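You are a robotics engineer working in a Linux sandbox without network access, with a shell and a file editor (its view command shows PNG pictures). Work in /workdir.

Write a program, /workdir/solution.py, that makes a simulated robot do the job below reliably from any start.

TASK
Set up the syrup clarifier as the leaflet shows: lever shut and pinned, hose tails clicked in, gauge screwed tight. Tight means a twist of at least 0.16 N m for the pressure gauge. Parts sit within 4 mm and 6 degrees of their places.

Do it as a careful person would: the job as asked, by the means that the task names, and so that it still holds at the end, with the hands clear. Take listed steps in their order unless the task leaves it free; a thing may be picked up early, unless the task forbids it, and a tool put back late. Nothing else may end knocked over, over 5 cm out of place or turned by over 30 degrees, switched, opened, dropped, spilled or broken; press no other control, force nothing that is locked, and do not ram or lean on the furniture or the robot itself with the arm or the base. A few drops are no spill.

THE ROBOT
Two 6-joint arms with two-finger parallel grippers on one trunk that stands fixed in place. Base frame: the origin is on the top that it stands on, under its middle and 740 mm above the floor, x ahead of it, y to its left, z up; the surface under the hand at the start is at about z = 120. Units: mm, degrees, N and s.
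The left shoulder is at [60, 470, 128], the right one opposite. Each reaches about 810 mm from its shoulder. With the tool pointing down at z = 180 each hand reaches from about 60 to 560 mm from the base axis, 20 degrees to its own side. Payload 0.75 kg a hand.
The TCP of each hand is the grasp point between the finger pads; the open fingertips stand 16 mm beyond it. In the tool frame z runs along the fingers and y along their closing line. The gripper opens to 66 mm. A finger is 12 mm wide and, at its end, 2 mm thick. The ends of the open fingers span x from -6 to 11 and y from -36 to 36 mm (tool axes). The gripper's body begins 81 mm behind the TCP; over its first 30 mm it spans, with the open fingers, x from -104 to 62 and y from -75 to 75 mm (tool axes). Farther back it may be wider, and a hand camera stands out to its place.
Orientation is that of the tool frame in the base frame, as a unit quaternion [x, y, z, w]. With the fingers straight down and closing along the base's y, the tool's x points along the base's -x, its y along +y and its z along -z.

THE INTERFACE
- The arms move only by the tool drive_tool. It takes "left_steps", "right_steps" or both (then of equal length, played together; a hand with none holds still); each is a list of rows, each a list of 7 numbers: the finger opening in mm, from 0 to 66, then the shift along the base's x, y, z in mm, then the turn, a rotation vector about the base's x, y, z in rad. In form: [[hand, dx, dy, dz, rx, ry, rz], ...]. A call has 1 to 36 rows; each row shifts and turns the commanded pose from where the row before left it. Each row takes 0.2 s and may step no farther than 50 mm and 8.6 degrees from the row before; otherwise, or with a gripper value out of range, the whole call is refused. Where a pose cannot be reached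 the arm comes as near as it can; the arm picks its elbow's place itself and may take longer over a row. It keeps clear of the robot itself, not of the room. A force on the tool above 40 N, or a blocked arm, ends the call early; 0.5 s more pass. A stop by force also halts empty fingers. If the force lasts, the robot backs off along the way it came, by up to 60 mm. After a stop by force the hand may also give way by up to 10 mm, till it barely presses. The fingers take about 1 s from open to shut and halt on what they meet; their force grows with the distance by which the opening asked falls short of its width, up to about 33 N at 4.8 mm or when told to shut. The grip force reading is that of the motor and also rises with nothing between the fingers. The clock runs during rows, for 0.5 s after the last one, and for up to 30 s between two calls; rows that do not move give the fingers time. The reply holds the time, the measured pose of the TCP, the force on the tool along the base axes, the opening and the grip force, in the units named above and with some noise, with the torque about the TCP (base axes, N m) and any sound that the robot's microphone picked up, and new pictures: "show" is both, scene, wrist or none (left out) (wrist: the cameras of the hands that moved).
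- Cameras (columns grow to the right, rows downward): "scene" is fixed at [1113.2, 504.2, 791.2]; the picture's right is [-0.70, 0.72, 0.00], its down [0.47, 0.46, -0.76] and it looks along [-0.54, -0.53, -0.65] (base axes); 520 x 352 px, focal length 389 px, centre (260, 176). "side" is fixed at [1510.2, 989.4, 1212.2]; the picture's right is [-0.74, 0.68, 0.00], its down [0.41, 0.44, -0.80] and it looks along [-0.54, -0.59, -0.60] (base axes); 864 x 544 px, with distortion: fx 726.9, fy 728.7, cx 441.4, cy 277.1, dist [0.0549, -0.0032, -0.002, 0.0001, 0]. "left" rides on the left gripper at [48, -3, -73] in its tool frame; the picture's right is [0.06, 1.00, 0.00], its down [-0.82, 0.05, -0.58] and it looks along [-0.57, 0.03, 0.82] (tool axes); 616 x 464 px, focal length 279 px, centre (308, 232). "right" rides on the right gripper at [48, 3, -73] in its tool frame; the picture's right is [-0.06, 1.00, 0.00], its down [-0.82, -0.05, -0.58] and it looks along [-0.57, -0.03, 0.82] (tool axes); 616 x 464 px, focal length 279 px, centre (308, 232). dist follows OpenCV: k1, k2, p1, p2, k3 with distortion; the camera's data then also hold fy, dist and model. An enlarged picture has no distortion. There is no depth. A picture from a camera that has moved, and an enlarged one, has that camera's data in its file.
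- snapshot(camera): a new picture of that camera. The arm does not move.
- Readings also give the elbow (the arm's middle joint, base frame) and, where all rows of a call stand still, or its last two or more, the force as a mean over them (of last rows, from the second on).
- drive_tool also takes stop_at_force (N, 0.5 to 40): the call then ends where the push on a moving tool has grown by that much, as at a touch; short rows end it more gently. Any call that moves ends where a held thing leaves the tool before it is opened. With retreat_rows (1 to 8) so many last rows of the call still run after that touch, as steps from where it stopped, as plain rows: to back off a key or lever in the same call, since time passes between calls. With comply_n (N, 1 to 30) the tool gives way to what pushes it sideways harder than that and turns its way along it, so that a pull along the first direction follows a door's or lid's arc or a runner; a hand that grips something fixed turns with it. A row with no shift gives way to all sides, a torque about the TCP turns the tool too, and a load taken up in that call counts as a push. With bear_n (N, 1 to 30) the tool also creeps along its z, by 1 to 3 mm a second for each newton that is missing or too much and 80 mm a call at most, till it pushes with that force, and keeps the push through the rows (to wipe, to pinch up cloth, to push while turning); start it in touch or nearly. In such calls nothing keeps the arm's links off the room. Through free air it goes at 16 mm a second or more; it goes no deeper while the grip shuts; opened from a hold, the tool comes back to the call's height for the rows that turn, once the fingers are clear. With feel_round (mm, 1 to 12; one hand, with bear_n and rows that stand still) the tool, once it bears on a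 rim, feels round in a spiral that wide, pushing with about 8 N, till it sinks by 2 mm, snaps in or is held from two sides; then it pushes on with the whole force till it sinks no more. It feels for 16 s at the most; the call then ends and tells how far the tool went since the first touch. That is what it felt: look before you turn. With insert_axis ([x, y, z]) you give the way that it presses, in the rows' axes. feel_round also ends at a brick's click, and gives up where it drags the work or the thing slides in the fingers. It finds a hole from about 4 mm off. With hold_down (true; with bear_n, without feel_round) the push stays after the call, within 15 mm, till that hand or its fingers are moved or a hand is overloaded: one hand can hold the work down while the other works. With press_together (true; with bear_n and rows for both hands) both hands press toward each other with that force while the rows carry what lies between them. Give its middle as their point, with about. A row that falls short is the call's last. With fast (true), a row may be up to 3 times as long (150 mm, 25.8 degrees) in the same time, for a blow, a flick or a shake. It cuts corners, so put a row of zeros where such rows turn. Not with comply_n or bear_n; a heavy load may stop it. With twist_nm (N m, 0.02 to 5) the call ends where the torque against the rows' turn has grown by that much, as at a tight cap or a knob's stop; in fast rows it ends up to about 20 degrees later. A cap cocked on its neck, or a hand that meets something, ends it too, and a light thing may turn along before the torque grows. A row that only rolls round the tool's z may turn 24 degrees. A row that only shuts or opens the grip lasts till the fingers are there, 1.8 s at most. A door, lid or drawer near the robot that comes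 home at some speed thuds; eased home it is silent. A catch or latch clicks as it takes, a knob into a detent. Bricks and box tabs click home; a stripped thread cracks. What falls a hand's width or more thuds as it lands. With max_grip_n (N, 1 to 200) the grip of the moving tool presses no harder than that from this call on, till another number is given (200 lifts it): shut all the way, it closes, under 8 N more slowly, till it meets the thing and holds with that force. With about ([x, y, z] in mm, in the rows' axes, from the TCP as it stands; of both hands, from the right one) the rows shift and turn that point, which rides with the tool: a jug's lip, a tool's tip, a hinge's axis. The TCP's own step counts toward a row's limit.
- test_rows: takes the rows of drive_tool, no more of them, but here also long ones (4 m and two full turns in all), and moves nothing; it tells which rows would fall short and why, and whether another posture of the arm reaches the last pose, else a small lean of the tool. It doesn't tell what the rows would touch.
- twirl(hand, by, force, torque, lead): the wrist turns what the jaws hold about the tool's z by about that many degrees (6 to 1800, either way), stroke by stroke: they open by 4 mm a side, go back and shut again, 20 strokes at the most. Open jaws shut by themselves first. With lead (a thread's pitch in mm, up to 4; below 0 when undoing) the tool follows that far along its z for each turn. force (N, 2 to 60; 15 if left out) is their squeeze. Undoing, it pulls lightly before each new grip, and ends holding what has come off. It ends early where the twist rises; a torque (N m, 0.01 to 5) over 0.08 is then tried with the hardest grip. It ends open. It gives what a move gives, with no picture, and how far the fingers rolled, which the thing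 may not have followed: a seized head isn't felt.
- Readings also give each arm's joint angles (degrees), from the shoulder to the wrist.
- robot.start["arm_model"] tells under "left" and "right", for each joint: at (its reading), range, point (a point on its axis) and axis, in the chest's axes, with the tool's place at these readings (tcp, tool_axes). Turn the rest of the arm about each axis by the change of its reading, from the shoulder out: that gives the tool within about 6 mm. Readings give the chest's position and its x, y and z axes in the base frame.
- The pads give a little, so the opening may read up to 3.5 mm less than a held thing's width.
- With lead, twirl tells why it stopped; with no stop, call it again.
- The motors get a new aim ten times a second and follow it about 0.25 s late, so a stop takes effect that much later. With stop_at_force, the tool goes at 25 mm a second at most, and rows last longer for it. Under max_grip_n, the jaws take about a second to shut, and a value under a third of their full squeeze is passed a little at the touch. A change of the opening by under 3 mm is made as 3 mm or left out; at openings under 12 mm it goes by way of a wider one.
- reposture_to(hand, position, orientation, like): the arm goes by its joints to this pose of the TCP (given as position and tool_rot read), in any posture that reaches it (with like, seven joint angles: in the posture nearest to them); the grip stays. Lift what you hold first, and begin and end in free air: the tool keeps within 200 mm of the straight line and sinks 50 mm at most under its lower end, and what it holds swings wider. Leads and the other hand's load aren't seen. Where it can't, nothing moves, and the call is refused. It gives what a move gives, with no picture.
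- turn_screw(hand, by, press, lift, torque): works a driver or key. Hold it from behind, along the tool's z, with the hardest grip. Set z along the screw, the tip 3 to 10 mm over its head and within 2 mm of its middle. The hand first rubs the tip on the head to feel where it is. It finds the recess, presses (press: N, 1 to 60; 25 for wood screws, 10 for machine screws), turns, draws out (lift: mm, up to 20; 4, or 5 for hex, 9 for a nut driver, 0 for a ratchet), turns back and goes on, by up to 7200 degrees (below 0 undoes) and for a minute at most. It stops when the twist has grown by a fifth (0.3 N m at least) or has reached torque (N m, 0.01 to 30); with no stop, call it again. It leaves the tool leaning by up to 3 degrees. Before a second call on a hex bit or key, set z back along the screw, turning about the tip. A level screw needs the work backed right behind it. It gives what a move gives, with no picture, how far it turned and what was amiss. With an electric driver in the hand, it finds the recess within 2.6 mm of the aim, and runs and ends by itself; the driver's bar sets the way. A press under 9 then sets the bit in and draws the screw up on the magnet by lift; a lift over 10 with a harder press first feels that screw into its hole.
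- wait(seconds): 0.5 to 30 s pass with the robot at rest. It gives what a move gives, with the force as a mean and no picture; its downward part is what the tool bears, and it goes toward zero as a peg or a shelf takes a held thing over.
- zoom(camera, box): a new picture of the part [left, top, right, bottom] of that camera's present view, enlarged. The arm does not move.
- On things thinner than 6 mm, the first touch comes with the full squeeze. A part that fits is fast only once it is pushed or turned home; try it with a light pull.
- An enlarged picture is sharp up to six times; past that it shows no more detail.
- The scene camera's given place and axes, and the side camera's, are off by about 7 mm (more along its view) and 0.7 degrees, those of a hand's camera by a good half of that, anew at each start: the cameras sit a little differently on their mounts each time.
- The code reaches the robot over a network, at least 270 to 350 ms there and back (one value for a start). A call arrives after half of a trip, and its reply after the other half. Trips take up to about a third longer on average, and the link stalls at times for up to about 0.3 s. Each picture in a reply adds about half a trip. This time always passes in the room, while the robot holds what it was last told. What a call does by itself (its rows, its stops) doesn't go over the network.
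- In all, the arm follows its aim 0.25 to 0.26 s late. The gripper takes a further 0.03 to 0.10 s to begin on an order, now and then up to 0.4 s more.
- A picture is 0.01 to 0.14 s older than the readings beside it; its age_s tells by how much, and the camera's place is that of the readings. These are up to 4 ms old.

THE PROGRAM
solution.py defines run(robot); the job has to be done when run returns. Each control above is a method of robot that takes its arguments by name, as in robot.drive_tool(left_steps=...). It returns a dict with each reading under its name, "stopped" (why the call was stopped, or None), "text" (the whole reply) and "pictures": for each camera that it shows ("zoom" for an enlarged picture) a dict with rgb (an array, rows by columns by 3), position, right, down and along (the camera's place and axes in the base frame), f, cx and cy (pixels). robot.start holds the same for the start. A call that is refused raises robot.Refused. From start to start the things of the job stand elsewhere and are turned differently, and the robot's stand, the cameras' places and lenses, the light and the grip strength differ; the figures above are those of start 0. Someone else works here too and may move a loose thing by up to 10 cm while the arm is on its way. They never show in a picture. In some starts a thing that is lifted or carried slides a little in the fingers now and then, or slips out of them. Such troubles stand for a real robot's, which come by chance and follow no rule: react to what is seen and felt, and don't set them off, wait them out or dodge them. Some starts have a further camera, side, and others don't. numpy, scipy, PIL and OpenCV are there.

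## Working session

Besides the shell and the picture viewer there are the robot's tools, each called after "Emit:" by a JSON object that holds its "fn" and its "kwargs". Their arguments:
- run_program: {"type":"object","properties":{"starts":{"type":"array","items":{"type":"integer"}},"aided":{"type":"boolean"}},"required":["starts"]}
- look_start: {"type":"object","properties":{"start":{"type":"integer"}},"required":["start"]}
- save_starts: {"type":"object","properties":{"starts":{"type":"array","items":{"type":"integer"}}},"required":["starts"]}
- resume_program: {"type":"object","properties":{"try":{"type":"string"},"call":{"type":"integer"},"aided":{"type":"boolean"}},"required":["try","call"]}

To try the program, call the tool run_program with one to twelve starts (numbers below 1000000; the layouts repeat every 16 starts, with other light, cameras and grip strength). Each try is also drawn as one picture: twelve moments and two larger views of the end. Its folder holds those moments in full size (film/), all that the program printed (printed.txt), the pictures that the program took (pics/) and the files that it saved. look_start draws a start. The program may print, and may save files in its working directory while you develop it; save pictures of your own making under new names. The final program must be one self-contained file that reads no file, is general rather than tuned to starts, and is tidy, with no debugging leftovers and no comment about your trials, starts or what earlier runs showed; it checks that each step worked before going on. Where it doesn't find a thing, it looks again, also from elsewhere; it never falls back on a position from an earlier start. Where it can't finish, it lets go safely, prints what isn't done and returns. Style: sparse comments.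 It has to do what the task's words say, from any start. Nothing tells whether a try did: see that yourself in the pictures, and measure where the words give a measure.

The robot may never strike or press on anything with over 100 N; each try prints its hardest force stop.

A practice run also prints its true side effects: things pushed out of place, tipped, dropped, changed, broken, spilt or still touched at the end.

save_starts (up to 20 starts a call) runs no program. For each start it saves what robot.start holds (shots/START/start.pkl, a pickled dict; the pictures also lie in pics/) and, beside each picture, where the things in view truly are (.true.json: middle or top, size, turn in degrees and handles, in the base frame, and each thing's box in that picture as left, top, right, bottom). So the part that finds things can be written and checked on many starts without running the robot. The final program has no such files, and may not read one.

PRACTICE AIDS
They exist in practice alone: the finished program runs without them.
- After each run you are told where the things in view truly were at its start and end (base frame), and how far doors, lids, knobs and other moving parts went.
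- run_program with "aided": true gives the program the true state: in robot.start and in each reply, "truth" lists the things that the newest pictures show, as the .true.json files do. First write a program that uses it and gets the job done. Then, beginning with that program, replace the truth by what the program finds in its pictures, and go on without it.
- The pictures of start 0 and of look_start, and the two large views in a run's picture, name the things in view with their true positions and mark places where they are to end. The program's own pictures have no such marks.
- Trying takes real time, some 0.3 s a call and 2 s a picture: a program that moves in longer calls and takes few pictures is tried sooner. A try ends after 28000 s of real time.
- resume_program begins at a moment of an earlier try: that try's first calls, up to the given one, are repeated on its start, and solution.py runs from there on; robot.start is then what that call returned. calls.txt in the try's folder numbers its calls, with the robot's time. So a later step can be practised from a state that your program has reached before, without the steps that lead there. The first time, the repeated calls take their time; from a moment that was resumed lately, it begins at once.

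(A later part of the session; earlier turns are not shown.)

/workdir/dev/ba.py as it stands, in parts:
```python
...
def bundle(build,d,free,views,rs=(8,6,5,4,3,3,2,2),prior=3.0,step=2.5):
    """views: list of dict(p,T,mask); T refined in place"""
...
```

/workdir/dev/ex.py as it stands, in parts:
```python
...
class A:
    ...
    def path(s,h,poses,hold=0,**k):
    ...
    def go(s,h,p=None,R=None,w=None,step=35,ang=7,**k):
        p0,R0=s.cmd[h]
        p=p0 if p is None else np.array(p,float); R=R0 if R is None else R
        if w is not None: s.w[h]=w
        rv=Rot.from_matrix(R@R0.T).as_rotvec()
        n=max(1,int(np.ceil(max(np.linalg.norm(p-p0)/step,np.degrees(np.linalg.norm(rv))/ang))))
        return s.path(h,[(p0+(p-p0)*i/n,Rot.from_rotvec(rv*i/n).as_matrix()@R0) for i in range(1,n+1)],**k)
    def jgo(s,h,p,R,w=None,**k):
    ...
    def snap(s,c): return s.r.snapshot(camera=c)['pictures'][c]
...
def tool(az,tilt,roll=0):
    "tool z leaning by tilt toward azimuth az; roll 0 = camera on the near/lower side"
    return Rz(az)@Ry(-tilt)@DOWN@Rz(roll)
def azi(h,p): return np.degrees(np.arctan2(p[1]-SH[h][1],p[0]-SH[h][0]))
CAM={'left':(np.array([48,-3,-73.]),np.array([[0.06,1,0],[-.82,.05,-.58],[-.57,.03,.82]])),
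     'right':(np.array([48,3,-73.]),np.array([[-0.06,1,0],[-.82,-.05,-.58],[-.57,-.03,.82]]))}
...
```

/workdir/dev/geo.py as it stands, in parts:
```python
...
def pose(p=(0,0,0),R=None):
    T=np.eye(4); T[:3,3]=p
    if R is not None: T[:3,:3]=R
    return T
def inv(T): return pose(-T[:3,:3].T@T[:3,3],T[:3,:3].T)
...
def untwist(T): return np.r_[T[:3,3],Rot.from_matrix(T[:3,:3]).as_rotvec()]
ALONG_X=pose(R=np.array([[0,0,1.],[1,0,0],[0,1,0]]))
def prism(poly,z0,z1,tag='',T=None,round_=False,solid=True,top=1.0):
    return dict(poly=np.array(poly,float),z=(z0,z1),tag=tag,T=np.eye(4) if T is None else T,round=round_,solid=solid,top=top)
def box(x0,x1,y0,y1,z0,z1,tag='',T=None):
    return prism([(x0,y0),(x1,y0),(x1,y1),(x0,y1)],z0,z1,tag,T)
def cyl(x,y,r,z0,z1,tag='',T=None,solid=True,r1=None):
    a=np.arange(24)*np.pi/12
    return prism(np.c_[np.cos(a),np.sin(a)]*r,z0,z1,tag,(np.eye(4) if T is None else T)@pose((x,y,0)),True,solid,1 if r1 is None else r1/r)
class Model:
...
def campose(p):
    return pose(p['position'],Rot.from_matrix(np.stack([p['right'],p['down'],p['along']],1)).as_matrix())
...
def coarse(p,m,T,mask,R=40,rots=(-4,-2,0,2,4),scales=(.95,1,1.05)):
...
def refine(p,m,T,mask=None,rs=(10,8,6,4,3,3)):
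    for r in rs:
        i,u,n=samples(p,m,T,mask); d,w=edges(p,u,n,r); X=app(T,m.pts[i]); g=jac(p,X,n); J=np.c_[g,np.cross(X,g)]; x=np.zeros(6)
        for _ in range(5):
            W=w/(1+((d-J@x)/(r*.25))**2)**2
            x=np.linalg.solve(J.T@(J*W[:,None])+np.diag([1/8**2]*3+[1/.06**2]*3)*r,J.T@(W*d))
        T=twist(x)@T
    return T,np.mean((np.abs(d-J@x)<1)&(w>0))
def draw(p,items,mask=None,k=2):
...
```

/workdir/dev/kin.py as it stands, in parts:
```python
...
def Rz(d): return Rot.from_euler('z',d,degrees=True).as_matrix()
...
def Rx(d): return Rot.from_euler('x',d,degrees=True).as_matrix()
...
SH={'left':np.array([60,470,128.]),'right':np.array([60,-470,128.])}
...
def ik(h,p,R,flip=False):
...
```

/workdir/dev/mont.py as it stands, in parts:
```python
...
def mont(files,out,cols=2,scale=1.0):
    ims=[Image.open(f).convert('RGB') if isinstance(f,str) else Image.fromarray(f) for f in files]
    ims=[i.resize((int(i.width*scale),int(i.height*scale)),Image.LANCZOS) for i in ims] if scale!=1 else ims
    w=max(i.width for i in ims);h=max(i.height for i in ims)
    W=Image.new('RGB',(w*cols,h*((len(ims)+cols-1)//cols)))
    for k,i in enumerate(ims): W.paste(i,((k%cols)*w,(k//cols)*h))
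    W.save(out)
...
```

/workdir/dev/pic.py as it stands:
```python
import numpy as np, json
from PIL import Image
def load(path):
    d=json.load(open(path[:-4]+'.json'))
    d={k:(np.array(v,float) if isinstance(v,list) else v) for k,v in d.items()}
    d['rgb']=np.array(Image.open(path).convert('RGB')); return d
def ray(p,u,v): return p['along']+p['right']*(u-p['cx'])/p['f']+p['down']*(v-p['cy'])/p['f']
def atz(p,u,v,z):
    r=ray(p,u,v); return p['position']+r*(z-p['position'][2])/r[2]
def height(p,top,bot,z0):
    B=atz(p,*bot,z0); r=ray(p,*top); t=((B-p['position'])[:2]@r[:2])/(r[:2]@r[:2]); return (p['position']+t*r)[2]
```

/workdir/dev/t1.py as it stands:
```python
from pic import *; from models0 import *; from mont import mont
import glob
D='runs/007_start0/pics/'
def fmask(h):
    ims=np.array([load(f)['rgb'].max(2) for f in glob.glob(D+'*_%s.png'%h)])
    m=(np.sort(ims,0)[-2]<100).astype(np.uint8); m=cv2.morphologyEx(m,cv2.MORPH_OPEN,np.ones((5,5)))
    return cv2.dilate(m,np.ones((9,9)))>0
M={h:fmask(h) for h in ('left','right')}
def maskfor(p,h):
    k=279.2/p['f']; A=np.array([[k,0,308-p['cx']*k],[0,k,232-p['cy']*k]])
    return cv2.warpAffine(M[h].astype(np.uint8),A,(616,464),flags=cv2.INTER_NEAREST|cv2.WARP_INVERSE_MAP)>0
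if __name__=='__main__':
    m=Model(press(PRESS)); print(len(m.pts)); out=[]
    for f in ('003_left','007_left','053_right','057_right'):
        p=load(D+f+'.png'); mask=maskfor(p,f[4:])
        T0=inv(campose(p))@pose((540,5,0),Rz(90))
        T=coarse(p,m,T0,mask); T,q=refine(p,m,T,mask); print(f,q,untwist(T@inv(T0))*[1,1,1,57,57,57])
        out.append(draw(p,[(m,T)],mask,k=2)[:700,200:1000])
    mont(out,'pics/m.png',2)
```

View /workdir/pics/m.png

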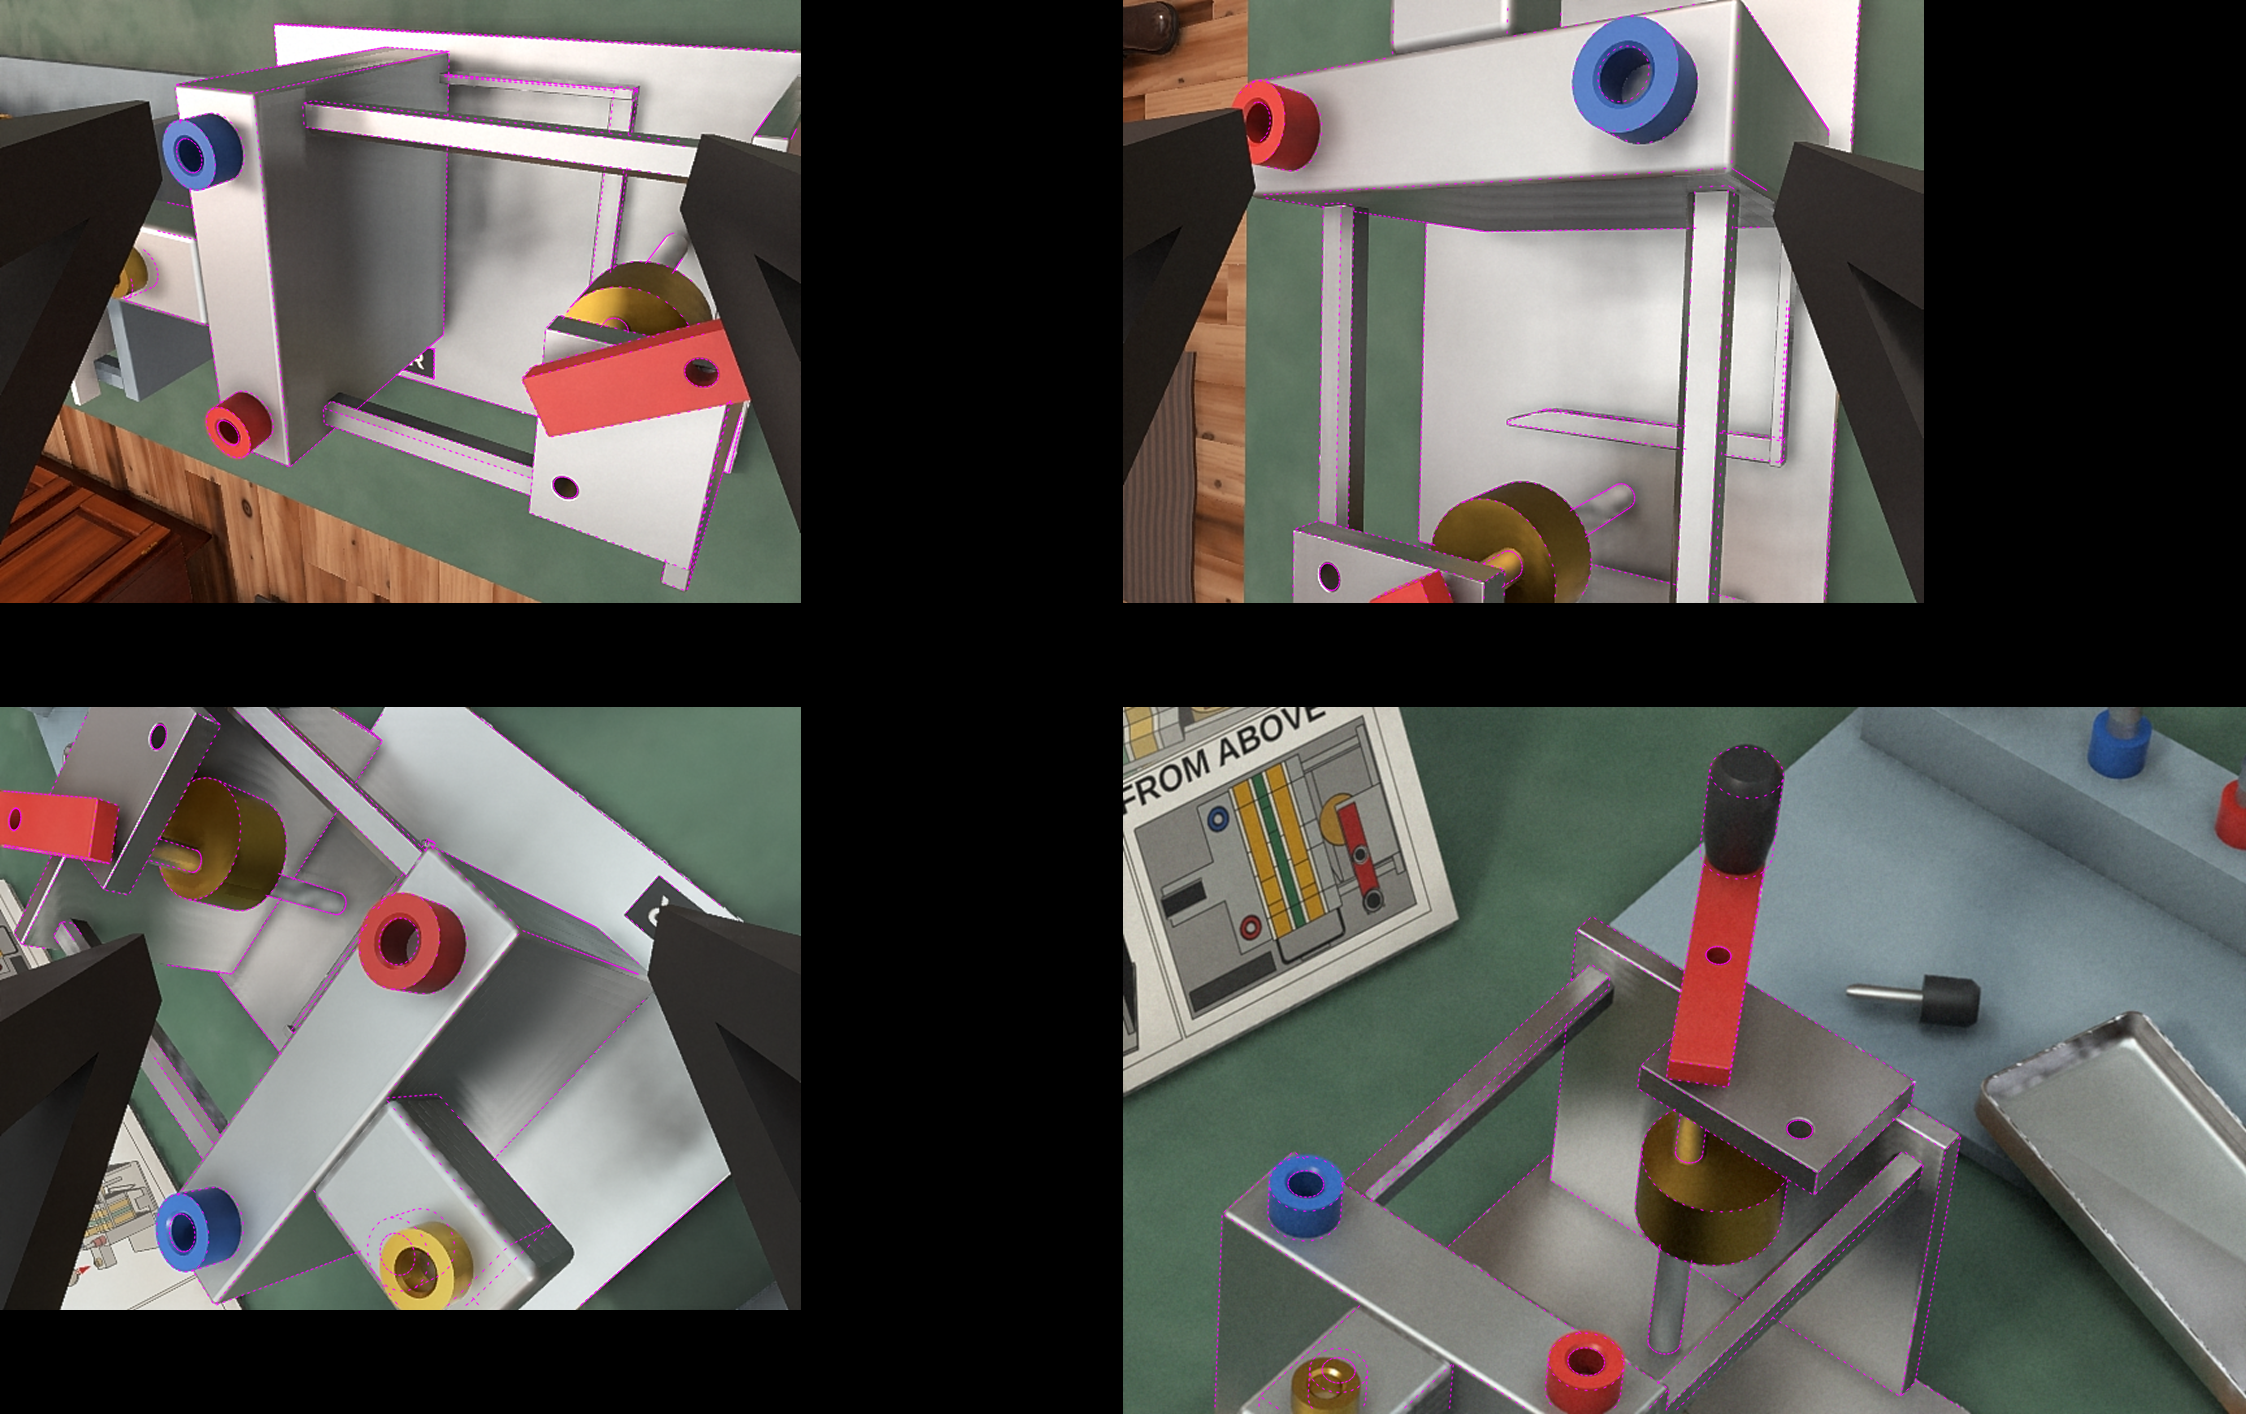

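```bash
cd /workdir; cat > dev/models0.py <<'EOF'
from geo import *
PRESS=dict(bz=5,bx0=-95,by0=-100,hx0=-32,hy=68,hz=129.5,sx=-16,sy=50,sr=10.5,sh=5.1,sz=142,px=-70,pr=9,ph=4.6,pz=139,qx=-88,qy=17,qz0=105,qz1=129,
 wx0=135,wx1=143,wy=68,wz=117,ry0=54,ry1=62,rz0=97,rz1=107,kx=94.5,ky0=-50,ky1=14,kz0=118,kz1=128,cx=105,hole=36,hr=3.7,
 lz0=131,lz1=139,lw=9,l0=-9,l1=89,la=30,nx=80,nr=11,nr0=9,nz=172,nzm=167,postr=5,camr=22,cama=-8,cz0=67.5,cz1=91.5,
 gx0=73.5,gx1=81,gy0=-50,gyb=56,gyb1=61,gz=9,gt=16,lx0=-90,lx1=-5,ly0=-95.5,ly1=-78,nr1=7)
def press(d):
    globals().update(d)
    L=pose((cx,0,0),Rz(la))
    return [box(bx0,bx0+238,by0,by0+175,0,bz),box(hx0,0,-hy,hy,bz,hz),
      cyl(sx,-sy,sr,hz,sz,'red'),cyl(sx,sy,sr,hz,sz,'blue'),cyl(sx,-sy,sh,hz,sz,'red',solid=False),cyl(sx,sy,sh,hz,sz,'blue',solid=False),
      box(qx,hx0,-qy,qy,qz0,qz1),cyl(px,0,pr,qz1,pz,'brass'),cyl(px,0,ph,qz1,pz,'brass',solid=False),
      box(wx0,wx1,-wy,wy,bz,wz),box(0,wx0,ry0,ry1,rz0,rz1),box(0,wx0,-ry1,-ry0,rz0,rz1),
      box(kx,wx1,ky0,ky1,kz0,kz1),cyl(cx,-hole,hr,kz0,kz1,solid=False),
      box(l0,l1,-lw,lw,lz0,lz1,'red',L),cyl(hole,0,hr,lz0,lz1,'red',L,solid=False),cyl(nx,0,nr0,lz1,nzm,'black',L,r1=nr),cyl(nx,0,nr,nzm,nz,'black',L,r1=nr1),
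      cyl(cx,0,postr,bz,cz0),cyl(cx,0,postr*.8,cz1,kz0),cyl(0,cama,camr,cz0,cz1,'brass',L),
      prism([(gx1,gy0),(gx1,gyb),(gx0,gyb),(gx0,gy0+gt),(gx1-1,gy0)],bz,gz),box(0,gx1,gyb,gyb1,bz,gz),box(lx0,lx1,ly0,ly1,bz,bz+.45)]
RACK=dict(bx=152,by=79,bz=6,wx0=139,wx1=146,wy=65,wz=112,ry0=54,ry1=62,rz0=95,rz1=103,pitch=33.6,x0=117.5,
  ez0=103,ez1=113,pw=50,pz=121,tw=12,tz=141,toff=34,foot=19,ch=10,t0=2,t1=8,t2=5,t3=7,ey=70,ew=12,hw=38,hz1=107)
def plate(t,off,tag,T,w=None):
    T=T@ALONG_X; w=tw if w is None else w
    return [prism([(-pw+ch,foot),(pw-ch,foot),(pw,foot+ch),(pw,pz),(-pw,pz),(-pw,foot+ch)],-t,t,tag,T),box(-ey,ey,ez0,ez1,-t,t,tag,T),box(off-w,off+w,pz,tz,-t,t,tag,T)]
def rack(d):
    globals().update(d)
    P=[box(-bx,bx,-by,by,0,bz),box(wx0,wx1,-wy,wy,bz,wz),box(-wx1,-wx0,-wy,wy,bz,wz),box(-wx0,wx0,ry0,ry1,rz0,rz1),box(-wx0,wx0,-ry1,-ry0,rz0,rz1)]
    for i,(t,off,tag) in enumerate([(t0,0,'white')]*4+[(t1,-toff,'yellow')]*2+[(t2,toff,'green'),(t3,0,'grey')]):
        P+=plate(t,off,tag,pose((x0-pitch*i,0,0)))
    return P
TRAY=dict(bx0=-140,bx1=40,by=112,bz=11,kx=20,ky=100,kz=41,hy=-80,hr=3.5,ry=-35,ly=15,gy=75,cr=9.5,cz=55,nr=5,nr1=5.8,nz=65,nr2=4.7,tz=76,gr=21,gz=75,gt0=-10,gt1=10,sr=7)
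def tray(d):
    globals().update(d)
    P=[box(bx0,bx1,-by,by,0,bz),box(-kx,kx,-ky,ky,bz,kz),cyl(0,hy,hr,bz,kz,solid=False)]
    for y,tag in ((ry,'red'),(ly,'blue')):
        P+=[cyl(0,y,cr,kz,cz,tag),cyl(0,y,nr,cz,nz,r1=nr1),cyl(0,y,nr1,nz,tz,r1=nr2)]
    G=pose((0,gy,gz),Rx(90))
    return P+[cyl(0,0,gr,gt0,gt1,'black',G)]
EOF
cat > dev/t2.py <<'EOF'
from t1 import *; from ba import bundle
import pickle
d=dict(PRESS)
_,TT=pickle.load(open('dev/press_fit.pkl','rb')); V=[]
for n,T in TT:
    T=T@pose((-23,10.5,0))
    if n.startswith('runs'): V.append(dict(p=load(n),T=T))
    else:
        h=n[4:].rstrip('z'); p=load(D+('%03d_zoom.png'%(int(n[:3])+1) if n[-1]=='z' else n+'.png')); V.append(dict(p=p,T=T,mask=maskfor(p,h)))
p=load('runs/004_start3/pics/006_zoom.png'); V.append(dict(p=p,T=V[-1]['T'].copy()))
free=[k for k in d if k not in('sz',)]
d=bundle(press,d,free,V,rs=(6,6,5,5,4,3,3,2,2))
m=Model(press(d)); out=[draw(V[7]['p'],[(m,V[7]['T'])],V[7].get('mask'),k=1.2)]
m=Model(rack(RACK)); V=[]
for f in ('039_right','044_right','049_right'):
    p=load(D+f+'.png'); mask=maskfor(p,'right')
    T=coarse(p,m,inv(campose(p))@pose((560,-294,0),Rz(90)),mask); T,q=refine(p,m,T,mask); print(f,q.round(2))
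    V.append(dict(p=p,T=T,mask=mask))
    for g in {'039':[41],'044':[45,46],'049':[50]}[f[:3]]:
        p=load(D+'%03d_zoom.png'%g); V.append(dict(p=p,T=T.copy(),mask=maskfor(p,'right')))
for f in ('009','010'):
    p=load('runs/004_start3/pics/%s_zoom.png'%f); T=coarse(p,m,inv(campose(p))@pose((560,-394,0),Rz(90)),None,R=90,rots=(0,),scales=(1,)); T,q=refine(p,m,T); print(f,q.round(2)); V.append(dict(p=p,T=T))
d=bundle(rack,RACK,[k for k in RACK if k not in ('tz','ey','foot','ew','hw','hz1')],V,rs=(8,8,6,6,5,5,4,3,3,2,2))
m=Model(rack(d)); out+=[draw(V[i]['p'],[(m,V[i]['T'])],V[i].get('mask'),k=k) for i,k in ((6,1.2),(7,1),(8,1))]
mont(out,'pics/m.png',2)
EOF
time python3 dev/t2.py
```

```text
r 6 inl 0.807; r 6 inl 0.81; r 5 inl 0.82; r 5 inl 0.826; r 4 inl 0.828; r 3 inl 0.828; r 3 inl 0.829; r 2 inl 0.827; r 2 inl 0.827; 
bz=5.2, bx0=-94.8, by0=-100.1, hx0=-31.9, hy=68.0, hz=129.4, sx=-16.4, sy=50.3, sr=10.5, sh=5.1, px=-68.5, pr=9.5, ph=5.5, pz=139.7, qx=-86.1, qy=16.5, qz0=103.5, qz1=129.3, wx0=134.8, wx1=142.3, wy=68.1, wz=117.2, ry0=54.3, ry1=61.7, rz0=94.5, rz1=107.0, kx=94.3, ky0=-50.2, ky1=14.0, kz0=118.3, kz1=127.8, cx=104.7, hole=36.2, hr=3.7, lz0=131.3, lz1=139.0, lw=9.0, l0=-8.8, l1=88.6, la=30.0, nx=79.8, nr=11.2, nr0=9.1, nz=172.4, nzm=171.5, postr=5.0, camr=22.1, cama=-8.0, cz0=67.7, cz1=91.7, gx0=73.6, gx1=81.2, gy0=-49.3, gyb=58.4, gyb1=58.4, gz=11.2, gt=15.1?, lx0=-90.4, lx1=-5.2, ly0=-95.4, ly1=-77.7, nr1=4.1
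039_right 0.57
044_right 0.59
049_right 0.57
009 0.37
010 0.3
r 8 inl 0.713; r 8 inl 0.798; r 6 inl 0.84; r 6 inl 0.845; r 5 inl 0.86; r 5 inl 0.86; r 4 inl 0.863; r 3 inl 0.865; r 3 inl 0.866; r 2 inl 0.863; r 2 inl 0.858; 
bx=150.0, by=78.5, bz=0.6, wx0=140.3, wx1=146.5, wy=65.8, wz=110.5, ry0=54.0, ry1=61.5, rz0=83.9, rz1=96.1, pitch=33.6, x0=118.8, ez0=96.4, ez1=109.0, pw=49.9, pz=119.0, tw=10.9, toff=29.0, ch=9.4, t0=2.0, t1=8.0, t2=5.0, t3=6.9
real	0m14.832s
user	0m25.406s
sys	0m0.351s
```

View /workdir/pics/m.png

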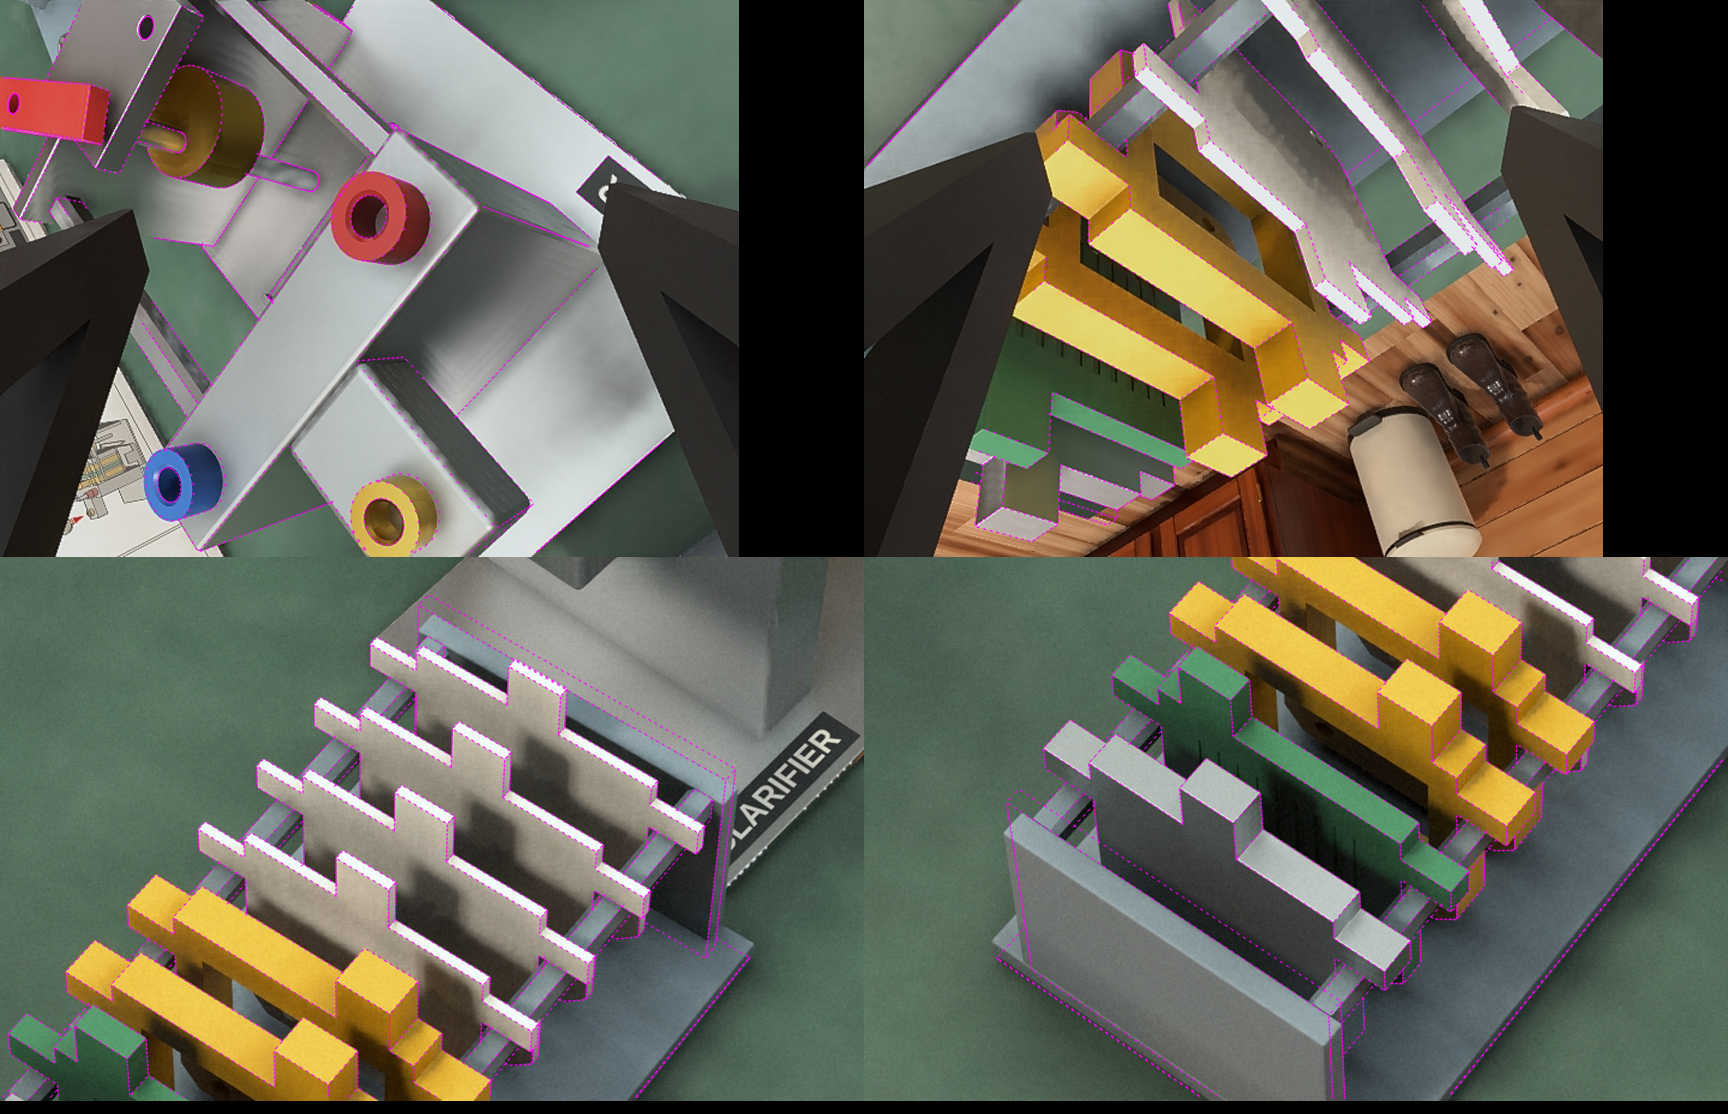

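```bash
cd /workdir
cat > solution.py <<'EOF'
import sys; sys.path.insert(0,'/workdir/dev')
from ex import *
def run(robot):
    a=A(robot); log=[]
    rs=np.random.RandomState(1)
    def rec(h,tag):
        pic=a.snap(h); log.append(dict(h=h,tag=tag,pic=pic,r={k:v for k,v in a.last.items() if k.startswith(h)},cmd=a.cmd[h]))
    for h,y in (('left',470),('right',-400)):
        a.jgo(h,[300,y,200],tool(0,0))
        for w in (66,44,22,10,0):
            a.go(h,w=w,hold=4); rec(h,'finger')
        a.go(h,w=66)
    for h,c in (('right',[560,-300,80]),('left',[540,5,80])):
        a.jgo(h,[400,SH[h][1]*.6,280],tool(0,25))
        n=0
        while n<22:
            az=azi(h,c); R=tool(az+rs.uniform(-35,35),rs.uniform(0,55),rs.choice([0,0,90,-90,150,-150])+rs.uniform(-20,20))
            d=R@[-.45,0,.89]; p=np.array(c)+rs.uniform(-30,30,3)-d*rs.uniform(170,240)-R@CAM[h][0]
            q,dd=ik(h,p,R)
            low=min((p+R@v)[2] for v in ([0,36,16],[0,-36,16],[-104,75,-81],[-104,-75,-81],[62,75,-81],[62,-75,-81],[0,0,-200]))
            if dd>590 or abs(q[5])>165 or q[4]>118 or q[4]<20 or low<(205 if h=='left' else 175) or (p[0]<420 and h=='left'): continue
            n+=1
            a.jgo(h,p+[0,0,0],R,hold=1); rec(h,'pose')
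        a.jgo(h,[350,SH[h][1],280],tool(0,25))
    pickle.dump(log,open('log.pkl','wb'))
EOF
```

```text
(no output)
```

Emit:
{"fn": "run_program", "kwargs": {"starts": [0]}}

```text
start 0: the program ran to its end; ended at 283 s after 124 calls; force stops 0; side effects: none; picture: runs/008_start0/film.png
truly, at the start (base frame, mm): syrup clarifier middle [540.0, 5.0, 71.0], turned 90.0 degrees; filter pad middle [560.0, -176.0, 80.0], turned 90.0 degrees; hollow frame middle [560.0, -344.0, 80.0], turned 90.0 degrees; filter pad middle [560.0, -210.0, 80.0], turned 90.0 degrees; ribbed plate middle [560.0, -377.0, 80.0], turned 90.0 degrees; filter pad middle [560.0, -243.0, 80.0], turned 90.0 degrees; hollow frame middle [560.0, -310.0, 80.0], turned 90.0 degrees; filter pad middle [560.0, -277.0, 80.0], turned 90.0 degrees; end plate middle [560.0, -411.0, 80.0], turned 90.0 degrees; drip pan middle [501.0, 220.0, 31.0], turned 44.0 degrees; lock pin middle [622.0, 363.0, 19.0], turned -98.0 degrees; hose tail middle [602.0, 332.0, 53.0], turned 75.0 degrees; hose tail middle [553.0, 345.0, 53.0], turned 75.0 degrees; pressure gauge middle [495.0, 361.0, 65.0], turned 75.0 degrees; lamp battery middle [320.0, -720.0, 141.0], turned 94.0 degrees; lamp battery middle [320.0, -800.0, 141.0], turned 97.0 degrees
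truly, at the end (base frame, mm): syrup clarifier middle [540.0, 5.0, 71.0], turned 90.0 degrees; filter pad middle [560.0, -176.0, 80.0], turned 90.0 degrees; hollow frame middle [560.0, -344.0, 80.0], turned 90.0 degrees; filter pad middle [560.0, -210.0, 80.0], turned 90.0 degrees; ribbed plate middle [560.0, -377.0, 80.0], turned 90.0 degrees; filter pad middle [560.0, -243.0, 80.0], turned 90.0 degrees; hollow frame middle [560.0, -310.0, 80.0], turned 90.0 degrees; filter pad middle [560.0, -277.0, 80.0], turned 90.0 degrees; end plate middle [560.0, -411.0, 80.0], turned 90.0 degrees; drip pan middle [501.0, 220.0, 31.0], turned 44.0 degrees; lock pin middle [622.0, 363.0, 19.0], turned -98.0 degrees; hose tail middle [602.0, 332.0, 53.0], turned 75.0 degrees; hose tail middle [553.0, 345.0, 53.0], turned 75.0 degrees; pressure gauge middle [495.0, 361.0, 65.0], turned 75.0 degrees; lamp battery middle [320.0, -720.0, 141.0], turned 94.0 degrees; lamp battery middle [320.0, -800.0, 141.0], turned 97.0 degrees
truly, parts that move: cam lever turns from 0 (shut) to 120 (open) degrees: 0 at the start, 0 to 0 on the way, 0 at the end
62. 118.] 552
 left t 228.3 [463.3  36.3 218. ] err [  1.7   0.4 -15.4] [2.1 1.  1.1] F [-0.6, 1.4, -3.2] [-0.14, -0.07, 0.0] w 65.8 0.1 q [44.5, 26.9, 0.0, 59.7, 8.6, 62.3, 119.0] None
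jgo [477.  42. 237.] [  53.   24.   64.  -27.   56. -107.] 542
 left t 236.8 [477.8  43.4 231. ] err [ 1.   1.4 -6.4] [1.6 2.2 0.8] F [-1.3, 2.3, -1.5] [-0.09, 0.02, -0.04] w 65.8 0.2 q [52.8, 26.3, 0.0, 61.4, -25.9, 59.8, -108.3] None
jgo [525.  62. 234.] [ 49.  34.  49. -27.  67. -97.] 574
 left t 239.0 [525.4  62.3 230.5] err [ 0.1 -0.1 -3.3] [ 1.4  1.8 -0.1] F [-5.0, 6.4, -3.2] [-0.09, -0.04, -0.14] w 65.8 0.0 q [48.7, 35.5, 0.0, 45.1, -25.6, 70.2, -98.9] None
jgo [533.  51. 231.] [ 39.  32.  53.  11.  57. 150.] 567
 left t 248.8 [533.5  50.1 216.5] err [  0.4  -0.5 -14.2] [2.8 1.2 0.1] F [-2.4, 1.7, -2.1] [-0.04, -0.14, 0.01] w 65.8 0.0 q [39.1, 33.7, 0.0, 50.5, 9.2, 59.5, 151.5] None
jgo [479.   3. 230.] [ 48.  38.  38.   0.  72. 153.] 589
 left t 251.1 [477.5   2.4 227.5] err [-1.1 -0.4 -2.5] [1.4 0.3 0.6] F [-3.1, 4.8, -2.0] [-0.06, 0.02, -0.07] w 65.8 0.0 q [48.5, 39.3, 0.0, 35.7, -1.0, 74.6, 153.4] None
jgo [469.  25. 243.] [  55.   25.   64.  -29.   55. -149.] 543
 left t 262.3 [471.1  24.3 226.2] err [  2.3  -1.  -17.1] [2.5 1.8 1.1] F [4.7, -8.4, 1.6] [0.04, 0.13, 0.04] w 65.8 0.0 q [55.1, 27.3, 0.0, 61.9, -29.3, 57.3, -148.9] None
jgo [477.  78. 239.] [ 52.  23.  65. -29.  63. -83.] 540
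 left t 266.1 [478.8  74.4 225.4] err [  1.5  -3.3 -13.4] [ 2.3  2.3 -0.5] F [4.8, -5.8, 0.6] [-0.09, -0.11, -0.09] w 65.8 0.1 q [51.7, 25.5, 0.0, 62.3, -27.3, 66.1, -85.4] None
jgo [473.  39. 237.] [ 42.  35.  41.  13.  79. 117.] 586
 left t 274.0 [472.7  38.5 234.4] err [ 0.2 -0.6 -2.3] [ 1.5 -0.2  0.2] F [-7.0, 7.0, -4.1] [-0.05, -0.17, 0.06] w 65.8 0.1 q [42.5, 36.1, 0.0, 38.9, 11.5, 80.7, 118.1] None
jgo [483.  -6. 240.] [ 50.  34.  46.  -5.  62. 145.] 579
 left t 276.4 [482.   -7.8 233.2] err [-0.6 -2.2 -6.5] [1.6 0.1 0.8] F [1.5, -1.5, 0.7] [0.11, 0.13, 0.0] w 65.8 0.0 q [50.5, 35.8, 0.0, 43.4, -6.7, 64.2, 146.2] None
jgo [519.  42. 235.] [ 36.  33.  49.  24.  63. 128.] 573
 left t 278.5 [523.5  41.4 218.9] err [  4.3  -0.6 -15.8] [2.4 1.1 1.3] F [2.3, -2.1, -0.5] [-0.04, -0.19, 0.06] w 65.8 0.1 q [36.7, 35.9, 0.0, 46.9, 21.8, 64.6, 130.9] None
jgo [350. 470. 280.] [ -0. -29. 111.  -0.  73.  -0.] 392
 left t 283.0 [354.7 469.6 285.1] err [ 4.7 -0.4  5.1] [-1.3 -0.1 -0.2] F [3.3, 0.8, 2.4] [-0.08, -0.11, -0.02] w 65.8 0.1 q [-1.1, -27.7, 0.0, 109.1, 1.7, 73.6, -1.2] None
```

```bash
cd /workdir; cat > dev/t3.py <<'EOF'
from t1 import *; from kin import *
import pickle
np.set_printoptions(suppress=True,linewidth=200,precision=1)
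PRESS.update(bz=5.2, bx0=-94.8, by0=-100.1, hx0=-31.9, hy=68.0, hz=129.4, sx=-16.4, sy=50.3, sr=10.5, sh=5.1, px=-68.5, pr=9.5, ph=5.5, pz=139.7, qx=-86.1, qy=16.5, qz0=103.5, qz1=129.3, wx0=134.8, wx1=142.3, wy=68.1, wz=117.2, ry0=54.3, ry1=61.7, rz0=94.5, rz1=107.0, kx=94.3, ky0=-50.2, ky1=14.0, kz0=118.3, kz1=127.8, cx=104.7, hole=36.2, hr=3.7, lz0=131.3, lz1=139.0, lw=9.0, l0=-8.8, l1=88.6, la=30.0, nx=79.8, nr=11.2, nr0=9.1, nz=172.4, nzm=168, postr=5.0, camr=22.1, cama=-8.0, cz0=67.7, cz1=91.7, gx0=73.6, gx1=81.2, gy0=-49.3, gyb=54, gyb1=59, gz=11.2, gt=15.1, lx0=-90.4, lx1=-5.2, ly0=-95.4, ly1=-77.7, nr1=7)
RACK.update(bx=150.0, by=78.5, bz=6, wx0=140.3, wx1=146.5, wy=65.8, wz=96.5, ry0=54.0, ry1=61.5, rz0=83.9, rz1=96.1, pitch=33.6, x0=118.8, ez0=96.4, ez1=109.0, pw=49.9, pz=119.0, tw=10.9, toff=29.0, ch=9.4, t0=2.0, t1=8.0, t2=5.0, t3=6.9)
if __name__=='__main__':
    log=pickle.load(open('runs/008_start0/log.pkl','rb'))
    Ms={'left':(Model(press(PRESS)),pose((540,5,0),Rz(90))@pose((-24,12.5,0))),'right':(Model(rack(RACK)),pose((560,-295,0),Rz(90)))}
    out=[];V=[]
    for e in log:
        if e['tag']!='pose': continue
        h=e['h'];p=e['pic'];m,W=Ms[h]
        T=coarse(p,m,inv(campose(p))@W,M[h]); T,q=refine(p,m,T,M[h]); 
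        C=W@inv(T); Tr=pose(e['r'][h+'_position'],Rot.from_quat(e['r'][h+'_tool_rot']).as_matrix())
        mount=inv(Tr)@campose(p); Tt=C@inv(mount); E=untwist(inv(Tr)@Tt)*[1,1,1,57.3,57.3,57.3]
        print(h[0],q.round(2),np.delete(e['r'][h+'_joint angles'],2).round(),E,(Tt[:3,3]-Tr[:3,3]))
        out.append((h,q,np.delete(e['r'][h+'_joint angles'],2),Tr,C,mount))
        if h=='right': V.append(dict(p=p,T=T,mask=M[h]))
        else: p.pop('img')
    pickle.dump(out,open('dev/cal.pkl','wb'))
    from ba import bundle
    d=bundle(rack,RACK,[k for k in RACK if k not in ('tz','ey','foot','ew','hw','hz1')],V[:12],rs=(5,4,3,3,2,2))
    mont([e['pic']['rgb'] for e in log if e['tag']=='finger' and e['h']=='left'][::2]+[e['pic']['rgb'] for e in log if e['tag']=='finger' and e['h']=='right'][::2],'pics/m.png',3)
EOF
python3 dev/t3.py
```

```text
r 0.87 [  15.   12.   80.    2.   60. -152.] [-1.2 -0.6  3.7 -1.9 -0.4  1.3] [ 0.6  1.5 -3.6]
r 0.85 [ 20.  37.  42.   3.  97. 139.] [-2.  -1.   2.8 -0.8 -2.3  2.4] [-1.7 -1.1 -3. ]
r 0.79 [25.  4. 91.  4. 64. 73.] [-1.6 -2.4  3.5  1.5 -1.3  1.4] [ 0.4 -1.9 -4. ]
r 0.73 [28. 10. 81. -7. 80. 39.] [-1.7 -3.3  2.   2.  -0.6  1.8] [ 1.4 -3.6 -1.6]
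r 0.85 [ 15.  14.  78.  15.  65. 120.] [-1.6 -2.1  4.4  0.3 -2.3  1.5] [-1.   0.8 -5. ]
r 0.89 [  20.   20.   71.   -0.   72. -150.] [-0.5 -0.1  3.1 -2.1 -0.3  1.6] [ 0.4  0.5 -3.1]
r 0.84 [  22.   21.   69.  -12.   71. -110.] [ 0.4 -1.   2.3 -1.6  1.   1.6] [ 1.8  0.3 -1.8]
r 0.81 [ 23.   7.  87.   0.  57. 106.] [-1.3 -2.7  3.8  0.1 -1.9  1. ] [-0.5 -0.7 -4.8]
r 0.86 [ 43.  10.  87. -28.  65. 150.] [-1.3  1.6  1.8 -1.  -1.7  1.4] [ 2.1 -1.6 -0.6]
r 0.82 [ 14.  21.  66.   4.  86. -30.] [ 1.  -1.9  2.5  1.1  1.6  2.1] [ 0.8 -1.8 -2.6]
r 0.75 [ 30.  14.  81. -10.  75.  42.] [-1.9 -2.9  2.2  1.9 -0.7  1.7] [ 1.8 -3.2 -1.6]
r 0.8 [25. 30. 49.  1. 94. 79.] [-1.6 -2.4  2.8  1.3 -1.9  2.3] [-0.7 -2.5 -3.1]
r 0.84 [  9.   9.  87.  22.  62. 149.] [-2.8 -2.   4.5 -0.7 -2.1  1.4] [-1.7  2.1 -4.9]
r 0.64 [ 23.  24.  56.  -1. 101.  44.] [-0.7 -4.5  1.3  1.3 -0.9  2.4] [-1.  -4.4 -1.2]
r 0.88 [ 11.  15.  78.  14.  70. 159.] [-2.4 -1.2  4.  -1.2 -1.9  1.6] [-1.6  1.1 -4.4]
r 0.77 [ 32.   2. 100. -23.  58.  61.] [-3.3 -1.6  2.4  1.4 -1.   1.2] [ 3.3 -2.7 -0.7]
r 0.77 [  25.    7.   91.  -21.   54. -117.] [ 1.  -1.4  2.5 -1.5  0.6  1.2] [ 2.7  0.6 -1.3]
r 0.81 [ 28.   6.  91.  -7.  62. 111.] [-2.2 -1.1  3.2  0.3 -2.   1.3] [ 0.6 -2.  -3.4]
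r 0.81 [ 20.  23.  60.  -4.  91. -42.] [ 0.6 -1.9  1.9  0.7  1.8  2.2] [ 1.6 -1.5 -1.7]
r 0.87 [ 16.  20.  66.  11.  76. 135.] [-1.7 -1.5  4.1 -0.4 -2.3  1.8] [-1.   0.4 -4.6]
r 0.86 [ 12.  12.  83.   8.  77. -53.] [ 1.5 -1.1  3.7  0.3  1.7  1.7] [ 0.8 -1.2 -3.9]
r 0.79 [ 18.  36.  40.   3.  96. 141.] [-1.6 -1.2  2.9 -0.9 -2.2  2.4] [-1.6 -0.4 -3.1]
l 0.87 [ 45.  30.  51.   6.  66. 153.] [-7.3  1.6 -0.3 -0.3  1.   1.2] [-3.3  5.5 -3.8]
l 0.8 [  44.   38.   40.  -13.   71. -119.] [-10.7   0.1   0.4  -1.2  -1.2   1.3] [-8.7 -3.6 -5. ]
l 0.78 [  38.   23.   66.    6.   52. -154.] [-8.2  1.2 -0.6 -1.2 -0.   1. ] [-7.7 -0.4 -3.3]
l 0.83 [  34.   33.   50.   13.   61. -157.] [-8.   1.4 -1.3 -1.3 -0.   1.3] [-8.  -0.4 -2. ]
l 0.89 [  55.   34.   46.  -29.   73. -110.] [-11.9  -0.4   1.4  -1.   -1.6   1.3] [-8.3 -2.7 -8.1]
l 0.89 [  53.   34.   52.  -28.   64. -149.] [-10.6   1.1   1.2  -1.2  -0.5   1. ] [-6.6  3.3 -7.8]
l 0.89 [ 44.  26.  62.  12.  55. 131.] [-6.6 -0.2 -0.4  0.4  0.9  1. ] [ 0.6  5.8 -3.1]
l 0.89 [ 46.  37.  42.   6.  70. 140.] [-7.   1.1 -0.1 -0.1  1.1  1.2] [-1.1  6.  -3.5]
l 0.8 [  43.   38.   38.  -10.   74. -133.] [-10.6   0.3   0.6  -1.4  -0.9   1.4] [-9.  -1.7 -5.3]
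l 0.8 [  45.   41.   34.  -14.   76. -122.] [-11.   -0.2   0.6  -1.3  -1.2   1.4] [-9.  -2.8 -5.6]
l 0.81 [ 38.  36.  44.  17.  69. 166.] [-7.6  1.4 -0.8 -0.8  0.8  1.4] [-5.6  4.2 -3.4]
l 0.82 [ 39.  27.  61.  17.  62. 136.] [-6.6  0.2 -0.6  0.2  1.   1.2] [-1.2  5.7 -3.1]
l 0.88 [ 44.  27.  60.   9.  62. 119.] [-6.5 -0.1 -0.2  0.6  1.   1.1] [ 1.9  5.8 -2.2]
l 0.91 [  53.   26.   61.  -26.   60. -108.] [-11.3   0.3   0.7  -0.8  -1.3   0.9] [-8.3 -3.5 -6.8]
l 0.81 [ 49.  36.  45. -26.  70. -99.] [-12.   -1.1   0.6  -0.9  -1.2   1.3] [-8.4 -5.4 -6.8]
l 0.79 [ 39.  34.  50.   9.  60. 152.] [-7.6 -0.3 -0.5 -0.4  0.9  1. ] [-2.1  6.1 -4.1]
l 0.9 [ 48.  39.  36.  -1.  75. 153.] [-7.8  1.7  0.1 -0.6  0.9  1.3] [-2.9  6.3 -3.9]
l 0.89 [  55.   27.   62.  -29.   57. -149.] [-10.4   1.2   0.6  -1.1  -0.5   0.9] [-6.3  3.5 -7.5]
l 0.9 [ 52.  26.  62. -27.  66. -85.] [-11.6  -0.9   0.6  -0.4  -1.8   1.1] [-7.6 -6.7 -5.8]
l 0.89 [ 42.  36.  39.  12.  81. 118.] [-6.4  0.9 -0.1  0.6  1.2  1.6] [ 0.9  5.9 -2.5]
l 0.9 [ 50.  36.  43.  -7.  64. 146.] [-7.5  0.7  0.  -0.2  0.9  1.1] [-0.4  6.6 -3.6]
l 0.78 [ 37.  36.  47.  22.  65. 131.] [-6.6 -0.5 -1.   0.3  1.1  1.2] [-0.1  5.9 -3.2]
r 5 inl 0.835; r 4 inl 0.855; r 3 inl 0.856; r 3 inl 0.859; r 2 inl 0.858; r 2 inl 0.854; 
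bx=155.7?, by=78.0, bz=2.5, wx0=140.6, wx1=150.1, wy=65.8, wz=95.8, ry0=53.9, ry1=61.4, rz0=84.1, rz1=96.3, pitch=33.6, x0=118.8, ez0=96.5, ez1=108.9, pw=49.9, pz=119.0, tw=10.9, toff=29.0, ch=9.1, t0=2.1, t1=8.0, t2=5.0, t3=7.0
```

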